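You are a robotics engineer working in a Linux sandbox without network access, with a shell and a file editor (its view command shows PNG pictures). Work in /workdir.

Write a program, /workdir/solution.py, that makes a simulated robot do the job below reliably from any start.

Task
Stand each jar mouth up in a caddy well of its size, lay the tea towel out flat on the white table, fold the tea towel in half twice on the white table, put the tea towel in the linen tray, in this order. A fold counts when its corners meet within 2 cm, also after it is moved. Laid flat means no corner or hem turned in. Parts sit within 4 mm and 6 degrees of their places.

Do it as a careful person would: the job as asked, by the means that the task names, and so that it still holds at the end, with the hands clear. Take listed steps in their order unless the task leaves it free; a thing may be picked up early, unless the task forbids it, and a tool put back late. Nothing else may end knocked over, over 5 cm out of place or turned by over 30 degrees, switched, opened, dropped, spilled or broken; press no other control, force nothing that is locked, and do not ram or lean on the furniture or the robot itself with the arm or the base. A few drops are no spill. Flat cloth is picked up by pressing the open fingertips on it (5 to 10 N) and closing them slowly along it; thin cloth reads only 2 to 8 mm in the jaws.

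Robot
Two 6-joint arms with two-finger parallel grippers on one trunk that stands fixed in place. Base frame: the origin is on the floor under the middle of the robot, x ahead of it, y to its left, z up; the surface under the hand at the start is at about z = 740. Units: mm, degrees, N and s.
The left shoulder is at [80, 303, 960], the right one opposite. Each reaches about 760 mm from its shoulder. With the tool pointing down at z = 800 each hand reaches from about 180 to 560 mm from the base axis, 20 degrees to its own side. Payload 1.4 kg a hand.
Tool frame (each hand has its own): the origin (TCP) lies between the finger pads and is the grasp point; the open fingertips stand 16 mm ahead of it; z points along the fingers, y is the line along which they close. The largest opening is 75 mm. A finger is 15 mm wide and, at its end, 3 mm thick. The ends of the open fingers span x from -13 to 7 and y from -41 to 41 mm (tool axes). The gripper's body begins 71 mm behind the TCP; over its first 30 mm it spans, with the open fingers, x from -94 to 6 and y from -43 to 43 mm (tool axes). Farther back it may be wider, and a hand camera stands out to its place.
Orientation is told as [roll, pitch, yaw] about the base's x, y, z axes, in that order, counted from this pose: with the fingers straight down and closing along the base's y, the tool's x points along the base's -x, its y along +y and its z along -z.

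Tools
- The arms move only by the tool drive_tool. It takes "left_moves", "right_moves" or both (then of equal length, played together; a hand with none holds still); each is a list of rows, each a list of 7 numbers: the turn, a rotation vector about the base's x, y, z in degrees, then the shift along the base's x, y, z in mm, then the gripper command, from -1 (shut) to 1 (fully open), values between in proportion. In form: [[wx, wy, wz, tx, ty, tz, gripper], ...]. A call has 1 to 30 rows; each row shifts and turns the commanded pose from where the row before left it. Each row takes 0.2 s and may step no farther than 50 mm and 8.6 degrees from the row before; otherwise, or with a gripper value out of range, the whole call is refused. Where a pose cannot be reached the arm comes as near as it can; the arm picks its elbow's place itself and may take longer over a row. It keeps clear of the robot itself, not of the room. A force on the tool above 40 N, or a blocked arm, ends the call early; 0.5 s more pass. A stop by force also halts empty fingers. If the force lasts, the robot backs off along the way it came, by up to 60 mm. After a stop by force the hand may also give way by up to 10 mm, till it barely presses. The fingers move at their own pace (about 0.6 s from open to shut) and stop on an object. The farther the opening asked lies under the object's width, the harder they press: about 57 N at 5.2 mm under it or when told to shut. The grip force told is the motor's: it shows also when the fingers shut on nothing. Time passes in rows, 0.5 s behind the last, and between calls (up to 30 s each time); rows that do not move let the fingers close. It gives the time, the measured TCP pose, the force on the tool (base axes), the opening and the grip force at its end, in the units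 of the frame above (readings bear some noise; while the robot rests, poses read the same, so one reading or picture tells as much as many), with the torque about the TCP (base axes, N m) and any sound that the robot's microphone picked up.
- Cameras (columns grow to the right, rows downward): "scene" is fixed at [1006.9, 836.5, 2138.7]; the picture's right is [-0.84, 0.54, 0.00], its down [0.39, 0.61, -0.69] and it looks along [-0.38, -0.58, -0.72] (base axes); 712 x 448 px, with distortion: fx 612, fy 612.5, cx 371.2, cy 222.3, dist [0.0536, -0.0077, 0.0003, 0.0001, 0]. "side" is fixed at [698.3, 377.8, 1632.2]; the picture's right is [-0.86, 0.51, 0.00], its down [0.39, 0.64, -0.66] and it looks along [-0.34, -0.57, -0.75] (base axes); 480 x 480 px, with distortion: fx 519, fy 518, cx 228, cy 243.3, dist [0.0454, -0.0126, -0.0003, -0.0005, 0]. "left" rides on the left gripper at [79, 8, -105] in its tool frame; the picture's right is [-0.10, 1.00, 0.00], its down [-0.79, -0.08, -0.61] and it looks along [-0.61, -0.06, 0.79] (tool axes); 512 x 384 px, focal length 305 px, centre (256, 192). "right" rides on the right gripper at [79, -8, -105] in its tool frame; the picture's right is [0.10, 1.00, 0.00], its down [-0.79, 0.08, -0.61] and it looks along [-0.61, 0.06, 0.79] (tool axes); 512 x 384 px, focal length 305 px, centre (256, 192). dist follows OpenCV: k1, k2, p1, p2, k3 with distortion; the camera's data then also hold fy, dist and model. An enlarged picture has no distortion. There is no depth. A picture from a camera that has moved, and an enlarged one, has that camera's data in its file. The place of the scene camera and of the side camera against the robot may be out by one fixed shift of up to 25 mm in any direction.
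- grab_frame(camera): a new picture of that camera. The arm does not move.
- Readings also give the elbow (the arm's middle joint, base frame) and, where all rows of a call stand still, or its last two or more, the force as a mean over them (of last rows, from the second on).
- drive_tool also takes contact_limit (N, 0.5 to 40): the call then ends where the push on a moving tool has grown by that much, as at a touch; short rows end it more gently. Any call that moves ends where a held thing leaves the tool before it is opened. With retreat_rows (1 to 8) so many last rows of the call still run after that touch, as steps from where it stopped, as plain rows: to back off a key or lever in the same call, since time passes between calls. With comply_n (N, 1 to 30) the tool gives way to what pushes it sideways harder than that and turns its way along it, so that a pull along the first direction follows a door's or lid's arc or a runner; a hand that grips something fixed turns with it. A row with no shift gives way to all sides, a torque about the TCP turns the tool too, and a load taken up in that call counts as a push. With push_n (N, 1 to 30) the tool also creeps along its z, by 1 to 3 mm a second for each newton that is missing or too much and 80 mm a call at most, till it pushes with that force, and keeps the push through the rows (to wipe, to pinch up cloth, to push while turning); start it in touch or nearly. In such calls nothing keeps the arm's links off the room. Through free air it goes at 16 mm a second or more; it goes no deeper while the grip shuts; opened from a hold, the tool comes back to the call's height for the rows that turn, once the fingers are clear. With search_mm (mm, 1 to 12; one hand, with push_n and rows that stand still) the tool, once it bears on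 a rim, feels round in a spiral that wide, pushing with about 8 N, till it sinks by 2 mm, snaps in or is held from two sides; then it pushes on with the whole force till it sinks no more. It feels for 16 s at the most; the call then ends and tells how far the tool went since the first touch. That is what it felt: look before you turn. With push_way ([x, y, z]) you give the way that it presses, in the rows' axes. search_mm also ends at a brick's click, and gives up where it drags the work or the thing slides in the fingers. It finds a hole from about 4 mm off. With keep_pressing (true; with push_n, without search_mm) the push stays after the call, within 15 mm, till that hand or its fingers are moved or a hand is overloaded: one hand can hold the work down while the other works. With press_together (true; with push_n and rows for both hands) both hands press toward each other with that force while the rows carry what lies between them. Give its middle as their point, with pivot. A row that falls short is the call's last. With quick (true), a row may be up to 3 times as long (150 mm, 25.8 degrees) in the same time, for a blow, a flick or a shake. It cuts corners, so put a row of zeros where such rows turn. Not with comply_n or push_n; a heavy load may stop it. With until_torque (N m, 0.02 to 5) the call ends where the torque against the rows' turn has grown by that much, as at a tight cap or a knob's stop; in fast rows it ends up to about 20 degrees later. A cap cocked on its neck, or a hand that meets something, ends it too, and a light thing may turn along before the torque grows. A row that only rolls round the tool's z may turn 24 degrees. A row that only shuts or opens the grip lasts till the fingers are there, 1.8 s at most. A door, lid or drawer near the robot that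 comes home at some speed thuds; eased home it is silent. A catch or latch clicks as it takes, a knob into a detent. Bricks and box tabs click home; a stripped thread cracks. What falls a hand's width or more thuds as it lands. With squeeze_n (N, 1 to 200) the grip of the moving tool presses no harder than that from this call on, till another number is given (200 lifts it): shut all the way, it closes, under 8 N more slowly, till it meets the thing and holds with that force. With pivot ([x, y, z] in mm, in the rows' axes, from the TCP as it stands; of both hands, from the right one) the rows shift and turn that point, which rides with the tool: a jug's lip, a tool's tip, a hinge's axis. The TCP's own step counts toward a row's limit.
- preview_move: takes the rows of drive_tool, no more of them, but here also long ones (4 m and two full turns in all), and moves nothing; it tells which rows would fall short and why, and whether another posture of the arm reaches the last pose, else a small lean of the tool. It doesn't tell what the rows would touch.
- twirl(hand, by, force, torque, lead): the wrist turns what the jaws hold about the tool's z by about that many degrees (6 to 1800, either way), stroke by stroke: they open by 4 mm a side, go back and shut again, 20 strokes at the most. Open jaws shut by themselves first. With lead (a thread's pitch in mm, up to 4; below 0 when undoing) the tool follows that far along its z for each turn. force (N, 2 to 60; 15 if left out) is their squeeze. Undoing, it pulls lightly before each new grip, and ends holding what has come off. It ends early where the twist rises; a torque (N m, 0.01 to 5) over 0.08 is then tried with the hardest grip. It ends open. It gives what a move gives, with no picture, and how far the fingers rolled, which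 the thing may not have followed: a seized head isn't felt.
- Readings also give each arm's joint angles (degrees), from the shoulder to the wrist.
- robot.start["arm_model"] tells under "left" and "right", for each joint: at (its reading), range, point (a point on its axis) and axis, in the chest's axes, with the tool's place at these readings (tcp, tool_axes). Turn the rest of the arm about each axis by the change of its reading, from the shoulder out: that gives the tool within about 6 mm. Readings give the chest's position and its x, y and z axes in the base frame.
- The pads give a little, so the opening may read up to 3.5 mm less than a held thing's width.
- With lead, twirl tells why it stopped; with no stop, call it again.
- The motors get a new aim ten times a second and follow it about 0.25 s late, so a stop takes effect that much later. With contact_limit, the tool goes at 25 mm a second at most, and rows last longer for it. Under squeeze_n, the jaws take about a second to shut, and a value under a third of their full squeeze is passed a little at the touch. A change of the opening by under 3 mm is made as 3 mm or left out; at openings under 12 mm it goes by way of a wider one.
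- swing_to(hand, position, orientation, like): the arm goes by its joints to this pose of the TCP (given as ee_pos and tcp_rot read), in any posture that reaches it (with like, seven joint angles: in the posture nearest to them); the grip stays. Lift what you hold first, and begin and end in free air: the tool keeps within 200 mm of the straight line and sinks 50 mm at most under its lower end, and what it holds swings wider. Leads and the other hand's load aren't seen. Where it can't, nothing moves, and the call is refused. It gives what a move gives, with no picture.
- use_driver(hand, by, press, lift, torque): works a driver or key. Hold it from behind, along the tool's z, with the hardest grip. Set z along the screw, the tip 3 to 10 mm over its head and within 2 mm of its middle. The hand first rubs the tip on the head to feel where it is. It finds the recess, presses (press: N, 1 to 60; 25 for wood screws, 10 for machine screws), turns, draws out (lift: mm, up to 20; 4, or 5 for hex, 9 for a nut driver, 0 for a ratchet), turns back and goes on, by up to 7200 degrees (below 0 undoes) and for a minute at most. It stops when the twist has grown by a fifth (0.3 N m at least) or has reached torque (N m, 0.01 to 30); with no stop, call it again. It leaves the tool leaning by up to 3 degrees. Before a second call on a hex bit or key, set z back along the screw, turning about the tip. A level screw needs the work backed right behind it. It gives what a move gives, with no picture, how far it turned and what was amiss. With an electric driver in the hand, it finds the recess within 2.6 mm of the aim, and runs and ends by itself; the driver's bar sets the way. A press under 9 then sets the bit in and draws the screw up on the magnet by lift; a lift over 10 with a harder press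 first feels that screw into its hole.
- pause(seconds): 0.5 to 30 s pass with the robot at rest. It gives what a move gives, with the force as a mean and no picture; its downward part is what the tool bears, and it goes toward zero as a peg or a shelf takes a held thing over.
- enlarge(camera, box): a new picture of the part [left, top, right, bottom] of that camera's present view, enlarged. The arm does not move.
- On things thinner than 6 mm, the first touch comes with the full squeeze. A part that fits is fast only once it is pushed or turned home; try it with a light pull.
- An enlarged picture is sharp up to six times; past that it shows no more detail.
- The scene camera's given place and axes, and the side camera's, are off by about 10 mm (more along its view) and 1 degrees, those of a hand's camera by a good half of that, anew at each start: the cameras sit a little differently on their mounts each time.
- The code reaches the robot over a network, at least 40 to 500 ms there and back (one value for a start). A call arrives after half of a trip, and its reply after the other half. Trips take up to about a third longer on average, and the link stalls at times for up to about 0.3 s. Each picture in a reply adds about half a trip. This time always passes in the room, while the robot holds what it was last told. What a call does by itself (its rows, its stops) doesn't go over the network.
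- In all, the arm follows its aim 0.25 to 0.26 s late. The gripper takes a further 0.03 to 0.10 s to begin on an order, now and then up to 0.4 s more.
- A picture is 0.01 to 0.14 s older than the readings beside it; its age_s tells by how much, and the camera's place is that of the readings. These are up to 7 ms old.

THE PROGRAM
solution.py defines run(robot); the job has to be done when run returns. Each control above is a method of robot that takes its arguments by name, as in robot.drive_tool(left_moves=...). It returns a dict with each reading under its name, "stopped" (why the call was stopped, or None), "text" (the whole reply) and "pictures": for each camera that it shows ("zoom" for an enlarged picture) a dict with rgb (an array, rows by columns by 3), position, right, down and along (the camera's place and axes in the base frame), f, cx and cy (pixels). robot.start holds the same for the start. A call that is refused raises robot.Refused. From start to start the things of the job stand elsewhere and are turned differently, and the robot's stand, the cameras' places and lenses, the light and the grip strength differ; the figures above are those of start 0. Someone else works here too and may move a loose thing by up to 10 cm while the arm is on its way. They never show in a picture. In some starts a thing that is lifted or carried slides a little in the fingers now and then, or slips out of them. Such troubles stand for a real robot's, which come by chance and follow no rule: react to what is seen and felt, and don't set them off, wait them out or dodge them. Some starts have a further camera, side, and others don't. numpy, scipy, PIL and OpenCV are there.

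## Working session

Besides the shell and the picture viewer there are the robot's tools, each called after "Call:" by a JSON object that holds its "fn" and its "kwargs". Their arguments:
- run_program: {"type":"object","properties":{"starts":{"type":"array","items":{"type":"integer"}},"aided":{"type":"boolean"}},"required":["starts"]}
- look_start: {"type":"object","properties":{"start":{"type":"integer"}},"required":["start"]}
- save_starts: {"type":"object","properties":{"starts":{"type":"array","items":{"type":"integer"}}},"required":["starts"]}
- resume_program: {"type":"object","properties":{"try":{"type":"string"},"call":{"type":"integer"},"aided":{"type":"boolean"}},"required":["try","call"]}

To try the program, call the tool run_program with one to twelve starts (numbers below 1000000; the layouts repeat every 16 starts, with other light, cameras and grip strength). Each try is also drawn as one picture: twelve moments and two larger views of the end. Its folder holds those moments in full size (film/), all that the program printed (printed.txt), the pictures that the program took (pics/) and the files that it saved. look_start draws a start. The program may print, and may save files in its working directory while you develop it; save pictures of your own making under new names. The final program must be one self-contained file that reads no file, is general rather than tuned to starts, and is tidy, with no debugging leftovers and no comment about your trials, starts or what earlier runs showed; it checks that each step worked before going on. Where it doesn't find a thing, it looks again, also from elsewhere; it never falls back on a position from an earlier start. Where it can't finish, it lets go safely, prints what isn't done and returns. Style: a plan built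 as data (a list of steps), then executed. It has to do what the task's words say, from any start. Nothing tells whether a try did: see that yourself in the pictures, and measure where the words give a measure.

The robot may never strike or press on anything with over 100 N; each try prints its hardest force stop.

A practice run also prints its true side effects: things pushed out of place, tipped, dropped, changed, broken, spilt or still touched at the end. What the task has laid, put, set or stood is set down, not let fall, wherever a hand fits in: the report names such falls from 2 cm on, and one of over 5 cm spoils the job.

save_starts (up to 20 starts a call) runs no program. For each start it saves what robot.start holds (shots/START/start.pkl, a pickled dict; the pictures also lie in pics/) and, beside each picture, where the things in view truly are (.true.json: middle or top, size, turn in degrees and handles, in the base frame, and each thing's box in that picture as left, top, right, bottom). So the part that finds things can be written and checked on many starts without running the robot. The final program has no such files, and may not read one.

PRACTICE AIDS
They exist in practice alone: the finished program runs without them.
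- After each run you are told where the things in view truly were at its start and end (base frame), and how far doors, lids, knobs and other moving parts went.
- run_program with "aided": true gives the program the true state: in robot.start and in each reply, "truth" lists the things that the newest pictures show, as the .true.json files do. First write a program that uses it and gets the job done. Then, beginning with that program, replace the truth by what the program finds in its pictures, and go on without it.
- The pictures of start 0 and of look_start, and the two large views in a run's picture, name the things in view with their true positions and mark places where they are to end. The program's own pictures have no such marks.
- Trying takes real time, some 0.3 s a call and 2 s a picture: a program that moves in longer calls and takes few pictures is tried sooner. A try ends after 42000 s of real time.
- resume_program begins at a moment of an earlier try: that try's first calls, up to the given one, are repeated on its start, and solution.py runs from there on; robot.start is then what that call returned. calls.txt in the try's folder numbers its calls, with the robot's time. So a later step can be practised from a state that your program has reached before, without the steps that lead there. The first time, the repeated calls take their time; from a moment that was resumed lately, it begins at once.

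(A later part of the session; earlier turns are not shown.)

```bash
cd /workdir; dev/r.sh
```

```text
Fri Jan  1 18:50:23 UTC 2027
runs/058_start1/
[4 800s] 7 5.4 0.0 20.1
[5 801s] 7 6.3 0.0 20.8
[7 804s] moving 7 0.9 64.7 0.1
[8 805s] moving 7 1.7 52.6 0.1
[9 806s] moving 7 2.5 41.0 0.0
[11 812s] 2 5.4 0.0 14.1
[12 813s] 2 6.2 0.0 14.8
[14 816s] moving 2 1.4 56.9 0.1
[15 817s] moving 2 2.2 44.9 0.1
[16 818s] moving 2 3.0 32.8 0.1
[24 827s] see_towel t024 area 0.50 seen 1.00 rag 12 sides [190 309 194 316] err [ 8 0 2 11]
[24 827s] c2.4 gap45 r [321 -82]>[521 -70] l [300 66]>[504 94]
[30 844s] sight right 0.96 [-7.1 1.5] true [-0.5 0. ]
[31 844s] sight left 0.86 [-6.9 -2.5] true [-0.5 0. ]
[38 856s] send stopped in row 4 left hand: the force on the tool passed its limit at 40 N the readings are from after the stop; the commanded pose is now the measured one
[38 856s] arch [l [297.6 59.9 4.7] 3.3 -42 [-0 0 3] [0.08 -0.02 0.07] 18.3 0.8 r [318.1 -81.9 1.9] 3.9 -10 [-1 1 3] [0.03 -0.08 0.02] 18.3 1.0] [[313 -86 2] [315 -98 5] [593 -79 4] [596 -71 1]] [13 9 284 278 280 283] [18.3 1 18.3 1] 0.47 765.0
[39 857s] eased [l [297.9 59.7 5. ] 3.4 -42 [ 1 -1 -1] [-0.03 -0.03 0.03] 18.3 0.2 r [318.3 -81.7 2.7] 4.0 -10 [ 1 1 -1] [0.08 -0.02 0.01] 18.3 0.5]
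[40 860s] soft [l [298.3 59.3 5.8] 3.5 -42 [ 1 -1 -0] [-0.01 -0.04 0.01] 8.6 6.5 r [319.8 -81 5. ] 4.3 -10 [0 0 0] [-0.01 -0.04 -0.02] 4.7 8.9] [[321 -83 3] [321 -95 12] [546 -113 1] [592 -72 7]] [15 62 271 226 227 272] [8.6 6 4.7 9] 0.46 771.0
[41 861s] waited [l [298.3 59.3 5.9] 3.5 -42 [ 1 -1 1] [-0.01 -0.05 -0.01] 8.6 5.6 r [319.8 -80.9 5.1] 4.3 -10 [-0 0 1] [0.01 -0.03 -0.01] 4.7 8.2] [[321 -83 3] [321 -95 12] [546 -113 1] [592 -72 7]] [15 62 271 226 227 272] [8.6 6 4.7 8] 0.46 771.0
[42 863s] lifted [l [297.3 60.3 11. ] 3.3 -42 [-1 -1 -2] [-0.02 -0.07 0.04] 8.6 4.9 r [318.8 -82.2 8.8] 4.0 -10 [-0 1 -2] [0.01 -0.07 0.0] 4.7 8.6] [[320 -84 6] [320 -96 15] [546 -113 1] [592 -72 7]] [15 62 272 227 228 273] [8.6 5 4.7 9] 0.46 774.0
[43 864s] firm [l [298.1 59.1 11.7] 3.4 -42 [-0 -0 -3] [0.0 -0.05 0.05] 5.1 48.4 r [319.6 -81.6 10.4] 4.2 -10 [ 0 0 -1] [0.03 -0.03 0.01] 3.5 59.7] [[321 -83 8] [321 -96 17] [546 -113 1] [592 -72 7]] [16 62 271 226 228 272] [5.1 48 3.5 60] 0.46 776.0
[43 864s] pinch [[ 7 2 10] [ 6 -7 12]] [[321 -83 8] [321 -96 17] [546 -113 1] [592 -72 7]] [16 62 271 226 228 272] [5.1 48 3.5 60]
[49 873s] sight right 0.78 [-3.7 9.8] true [-44.6 -31.4]
[51 879s] carry [[1 2 1] [ 1 -5 5]] [[480 -100 16] [480 -113 25] [554 -113 1] [597 -72 7]] [16 60 120 78 77 125] [5.1 48 3.5 60]
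[51 879s] [l [464 46.8 19.7] 3.4 -31 [-4 1 2] [-0.05 -0.09 -0.03] 5.1 48.5 r [ 479.1 -100.8 16.1] 3.2 -10 [-5 0 2] [0.03 -0.07 -0.04] 3.5 60.1]
[53 884s] [l [524.7 58.5 74.8] 2.4 -30 [-1 -1 -2] [0.02 -0.04 0.03] 24.2 0.0 r [539.5 -98.9 74.7] 17.0 -9 [-0 -1 -2] [0.03 0.01 -0.01] 23.4 0.0]
[53 884s] free [[526 -114 15] [545 -107 14] [556 -118 1] [603 -82 6]] [20 59 84 20 33 64] [24.2 0 23.4 0] 0.28 766.0
[53 884s] local [[-32 -7 6] [-13 -1 5] [-2 -13 -8] [47 21 -3]]
[59 891s] see_towel t059 area 0.24 seen 1.00 rag 38 sides [183 198 125 196] err [83 63 53 27]
[64 898s] END maxrss 283
```

View /workdir/view/a.png

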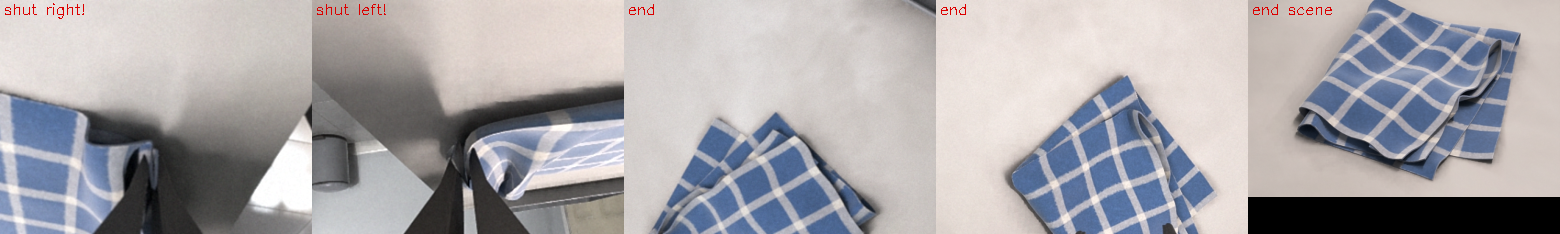

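```bash
cd /workdir/dev; cat pics.py | head -20; python3 - <<'F'
import lg,cv2,numpy as np
L=lg.load('058_start1')
ims=[(i,c,p['rgb']) for i,(n,k,r) in enumerate(L) for c,p in r.get('pictures',{}).items() if 43<=i<=50 and n!='drive_tool']
print([(i,c,x.shape) for i,c,x in ims])
g=lambda x:(255*(x[...,::-1]/255.)**.7).astype(np.uint8)
cv2.imwrite('../view/a.png',np.hstack([g(x) for i,c,x in ims[:3]]))
F
```

```text
# pics.py COLS H RUN start:call,call ...
import sys; sys.path.insert(0,'/workdir/dev')
from lg import *; from mont import mont
ims=[]
for a in sys.argv[4:]:
    s,calls=a.split(':'); L=load(f'{sys.argv[3]}_start{s}',False)
    for c in calls.split(','):
        c=int(c)
        while not L[c][2]['pictures']: c-=1
        im=np.ascontiguousarray(cv2.imdecode(list(L[c][2]['pictures'].values())[0]['rgb'],1)[...,::-1]); cv2.putText(im,f's{s} {c}',(4,20),0,.6,(0,0,200),2); ims.append(im)
mont(ims,int(sys.argv[1]),'/workdir/view/a.png',int(sys.argv[2]))
[(44, 'right', (384, 512, 3)), (45, 'left', (384, 512, 3)), (49, 'right', (384, 512, 3))]
```

View /workdir/view/a.png

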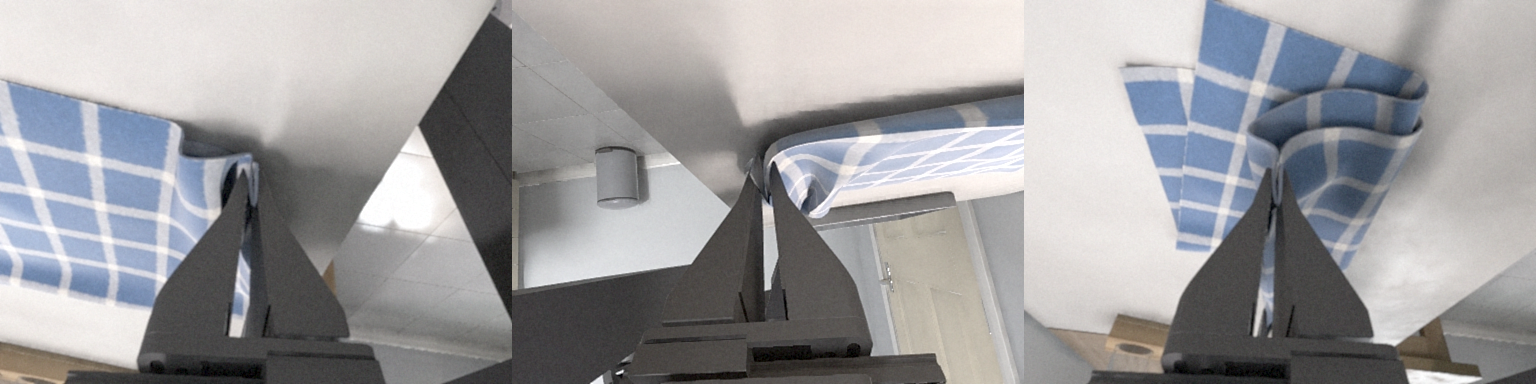

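```bash
cd /workdir
cat >> dev/kit4.py <<'F'
def zoom(st,arm,label,box=(150,90,360,250),cols=5):
    v=st.rig.call('enlarge',camera=arm.name,box=list(box))['pictures']['zoom']['rgb']; x=(255*(cv2.resize(v,(312,234),interpolation=cv2.INTER_AREA)/255.)**.7).astype(np.uint8)[...,::-1].copy()
    cv2.putText(x,label,(3,14),0,.5,(0,0,220),1); FILM.append(x); film(st,None,[],cols=cols)
    if 0: pass
def filmout(name='film1.png',cols=5):
    r=FILM+[0*FILM[0]]*(-len(FILM)%cols); cv2.imwrite(name,np.vstack([np.hstack(r[i:i+cols]) for i in range(0,len(r),cols)]))
F
cat > dev/x_r.py <<'F'
def experiment(robot):
    st=take_over(robot,'/workdir/runs/026_start1/t325.pk'); watch_work(st,False); w=TowelWork(st); lenient(); true_sight(st); R=st.arms[1]; rig=st.rig
    w.pale,w.creases=np.array([-.62,.78,0]),[np.array([0,1.,0])]; st.room.towel=table_points(st.room.table)[:,:2]
    tw=w.towel; q=true_box(st,tw); k=replace(DOUBLE_HEM_PINCH,opening=56,lead=8,cant=3*DEG)
    h=best_of(Turnover,st,hem_overs(st,q,w.pale,w.creases[0],k,44,22,(65,-4),end=np.array([1,0,0])))
    h=Haul(st,h.pulls[:1],k); h.approach(tw); h.press([R],5); zoom(st,R,'pressed')
    line=at_height(R.pose[1][:,1],0.)*(R.pose[1][:,1]@heading(h.pulls[0].outward[0])); inward=R.shift_tip(R.joints,-k.lead*line)-R.joints; aim=R.aim.copy()
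    for o in (47,38,30,24,19,15,11.5,8,4.5,0):
        for _ in range(2):
            with suppress(Slip): rig.send({R:[aim+inward*min(1,(66-o)/40)]*2},[o,o]); break
        say(o,hands(st)[1],state(st)[0]); zoom(st,R,str(o))
    rig.follow({R:[R.shift_tip(R.joints,20*UP)]},rest=2); tell(st,'up'); zoom(st,R,'up')
    film(st,surroundings(R.tip+[40,40,0],90),['scene','side'],'up')
F
python3 build.py x_r.py
```

```text
3230 lines
```

Call:
{"fn": "resume_program", "kwargs": {"try": "053_start1", "call": 377, "aided": true}}

```text
start 1: the program ran to its end; ended at 837 s after 43 calls; force stops 0; side effects: wj towel is still touched; picture: runs/059_start1/film.png
truly, at the start (base frame, mm): jar caddy middle [563.0, 397.0, 757.0], turned -108.0 degrees; small washed jar middle [315.0, 358.0, 773.0], turned 122.0 degrees; small washed jar middle [332.0, 94.0, 773.0], turned -70.0 degrees; large washed jar middle [498.0, 188.0, 787.0], turned 0.0 degrees; large washed jar middle [415.0, 139.0, 787.0], turned -31.0 degrees; tea towel middle [500.0, -30.0, 761.0], its own corners [[495.0, -18.0, 745.0], [471.0, -165.0, 755.0], [515.0, -67.0, 799.0], [549.0, 115.0, 741.0]], 24% lying open; white table top [542.0, -35.0, 740.0], turned 90.0 degrees; tray top [442.0, -355.0, 744.0], turned -90.0 degrees; linen tray middle [442.0, -355.0, 752.0], turned -90.0 degrees
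truly, at the end (base frame, mm): jar caddy middle [559.0, 400.0, 757.0], turned -108.0 degrees; small washed jar middle [512.0, 415.0, 783.0], turned 52.0 degrees; small washed jar middle [453.0, 433.0, 783.0], turned -5.0 degrees; large washed jar middle [581.0, 392.0, 797.0], turned 5.0 degrees; large washed jar middle [655.0, 369.0, 797.0], turned -1.0 degrees; tea towel middle [432.0, -14.0, 746.0], its own corners [[326.0, -89.0, 757.0], [326.0, -105.0, 765.0], [579.0, -110.0, 742.0], [597.0, -91.0, 745.0]], 47% lying open; white table top [542.0, -35.0, 740.0], turned 90.0 degrees; tray top [442.0, -355.0, 744.0], turned -90.0 degrees; linen tray middle [442.0, -355.0, 752.0], turned -90.0 degrees; pipe lamp leaflet middle [537.0, -250.0, 543.0], turned -90.0 degrees
```

```bash
cd /workdir; dev/r.sh
```

```text
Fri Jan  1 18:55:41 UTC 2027
runs/059_start1/
[8 801s] see_towel t008 area 0.50 seen 1.00 rag 10 sides [190 311 195 315] err [ 7 1 3 11]
[8 801s] c2.4 gap45 r [321 -82]>[521 -70] l [299 66]>[502 94]
[13 811s] sight right 0.96 [-7.1 1.5] true [-0.5 0. ]
[17 817s] 47 r [310 -85.1 0.9] 2.2 -10 [-4 -2 13] [-0.01 0.03 0.02] 47.6 2.3 [[292 -90 1] [291 -98 1] [601 -86 4] [606 -76 1]]
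[19 818s] 38 r [312.1 -85.5 0.9] 2.5 -9 [-5 -2 13] [0.01 -0.17 0.03] 37.8 1.3 [[296 -89 1] [300 -98 2] [599 -88 4] [604 -79 1]]
[21 820s] 30 r [316.2 -85.1 0.9] 3.3 -9 [-4 -2 13] [-0.04 -0.06 -0.02] 28.1 2.3 [[305 -88 1] [310 -98 3] [596 -90 3] [602 -81 1]]
[23 822s] 24 r [320.7 -84.3 0.9] 3.8 -9 [-1 -0 12] [-0.07 -0.08 0.01] 23.8 0.0 [[312 -85 1] [316 -98 3] [596 -90 3] [602 -81 1]]
[25 824s] 19 r [323.9 -83.7 0.7] 4.5 -9 [-3 -1 12] [-0.04 -0.12 -0.01] 19.1 0.0 [[326 -80 1] [318 -98 6] [596 -90 3] [602 -81 1]]
[27 825s] 15 r [325.4 -83.6 1.1] 4.8 -9 [-2 0 12] [-0.05 -0.11 -0.03] 14.8 0.1 [[326 -81 1] [322 -97 4] [596 -90 3] [602 -81 1]]
[29 828s] 11.5 r [328.3 -83.1 1.2] 5.3 -9 [-0 -2 8] [-0.14 0.13 -0.05] 10.1 3.0 [[329 -80 1] [326 -96 8] [596 -90 3] [602 -81 1]]
[33 831s] send TROUBLE something slipped from the fingers
[34 832s] 8 r [328.1 -82.6 1.3] 5.4 -9 [-1 0 9] [-0.09 -0.09 -0.03] 7.8 10.7 [[330 -80 1] [328 -96 9] [596 -90 3] [602 -81 1]]
[36 833s] 4.5 r [328.7 -82.2 1.4] 5.5 -9 [-1 -0 13] [-0.06 -0.11 0.01] 6.6 20.3 [[330 -80 1] [329 -96 9] [596 -90 3] [602 -81 1]]
[38 835s] 0 r [330.9 -81 1.1] 6.0 -9 [-1 -0 12] [0.02 -0.08 0.01] 3.1 59.9 [[333 -79 1] [333 -95 9] [583 -100 2] [601 -81 5]]
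[40 837s] up [[330 -82 17] [330 -98 25] [583 -100 2] [601 -81 5]] [18 26 271 254 254 272] [13.7 0 3.1 60] 0.47 784.0
[43 837s] END maxrss 283
```

View /workdir/view/a.png

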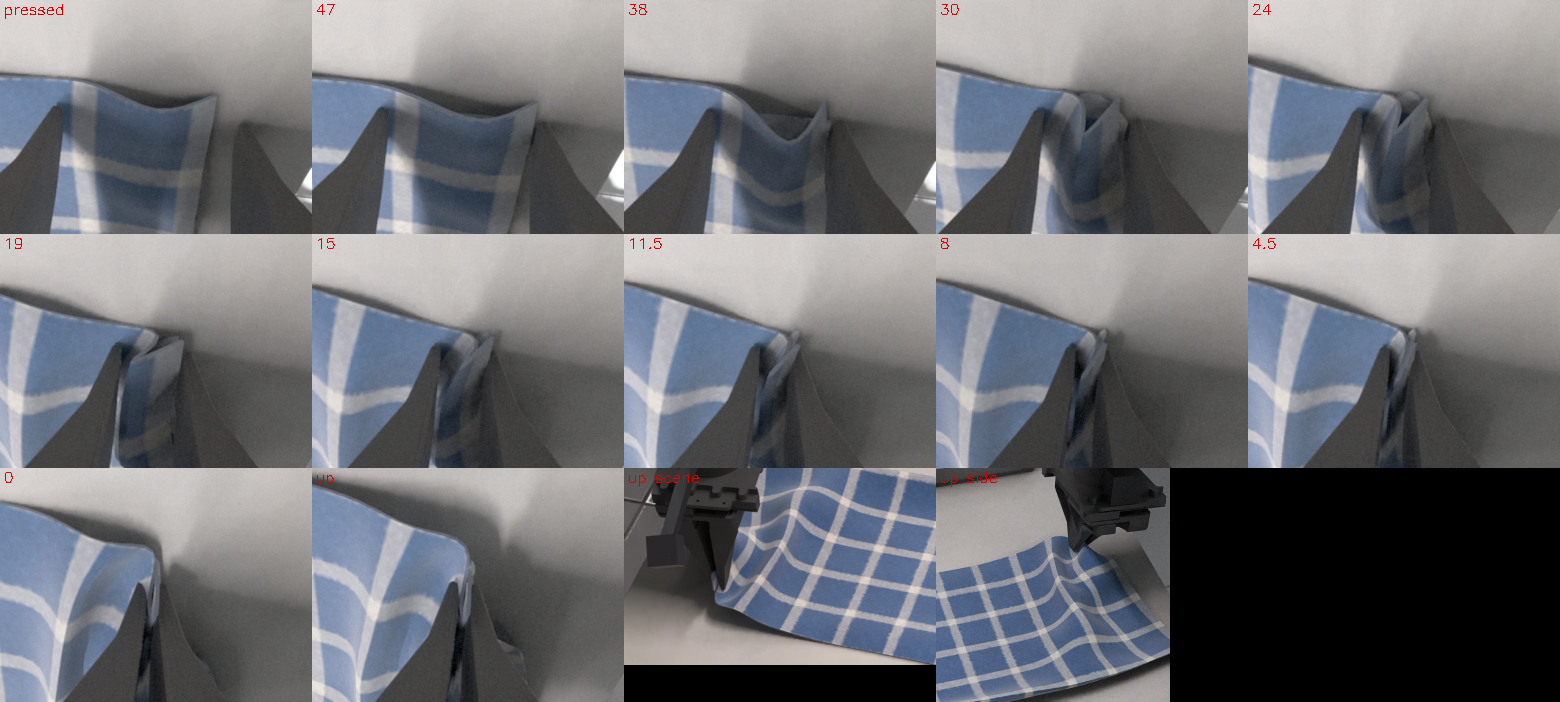

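```bash
cd /workdir; ls src dev; wc -l src/*
```

```text
dev:
__pycache__
c.sh
ed.py
fake.py
harness.py
jr.py
kin.py
kit.py
kit2.py
kit3.py
kit3_hook.txt
kit4.py
lg.py
mont.py
o.sh
old
pick.py
pics.py
pnp.pkl
r.sh
replay.py
rows.py
s.sh
seq.py
smoke.sh
sol.py
t1.py
t10.py
t11.py
t12.py
t13.py
t14.py
t15.py
t16.py
t17.py
t18.py
t19.py
t2.py
t20.py
t21.py
t22.py
t23.py
t24.py
t25.py
t26.py
t27.py
t28.py
t29.py
t3.py
t30.py
t31.py
t32.py
t33.py
t34.py
t35.py
t36.py
t37.py
t38.py
t39.py
t3b.py
t4.py
t40.py
t41.py
t42.py
t43.py
t44.py
t45.py
t46.py
t5.py
t6.py
t7.py
t8.py
t9.py
truth.py
tw.py
vis0.py
x_calib.py
x_full.py
x_jars.py
x_r.py
x_r1.py
x_r2.py
x_r3.py
x_smoke.py
x_smoke2.py
x_towel.py
xbot.py

src:
00_head.py
10_arm.py
20_rig.py
30_view.py
35_calib.py
40_find.py
42_jars_see.py
43_close.py
45_room.py
50_station.py
55_survey.py
60_jar_plan.py
62_jar_move.py
70_towel_see.py
72_towel_haul.py
74_towel_steps.py
80_plan.py
   106 src/00_head.py
   195 src/10_arm.py
   143 src/20_rig.py
   144 src/30_view.py
   250 src/35_calib.py
   148 src/40_find.py
   145 src/42_jars_see.py
    99 src/43_close.py
    80 src/45_room.py
   160 src/50_station.py
   173 src/55_survey.py
   119 src/60_jar_plan.py
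   252 src/62_jar_move.py
   221 src/70_towel_see.py
   302 src/72_towel_haul.py
   340 src/74_towel_steps.py
    41 src/80_plan.py
  2918 total
```

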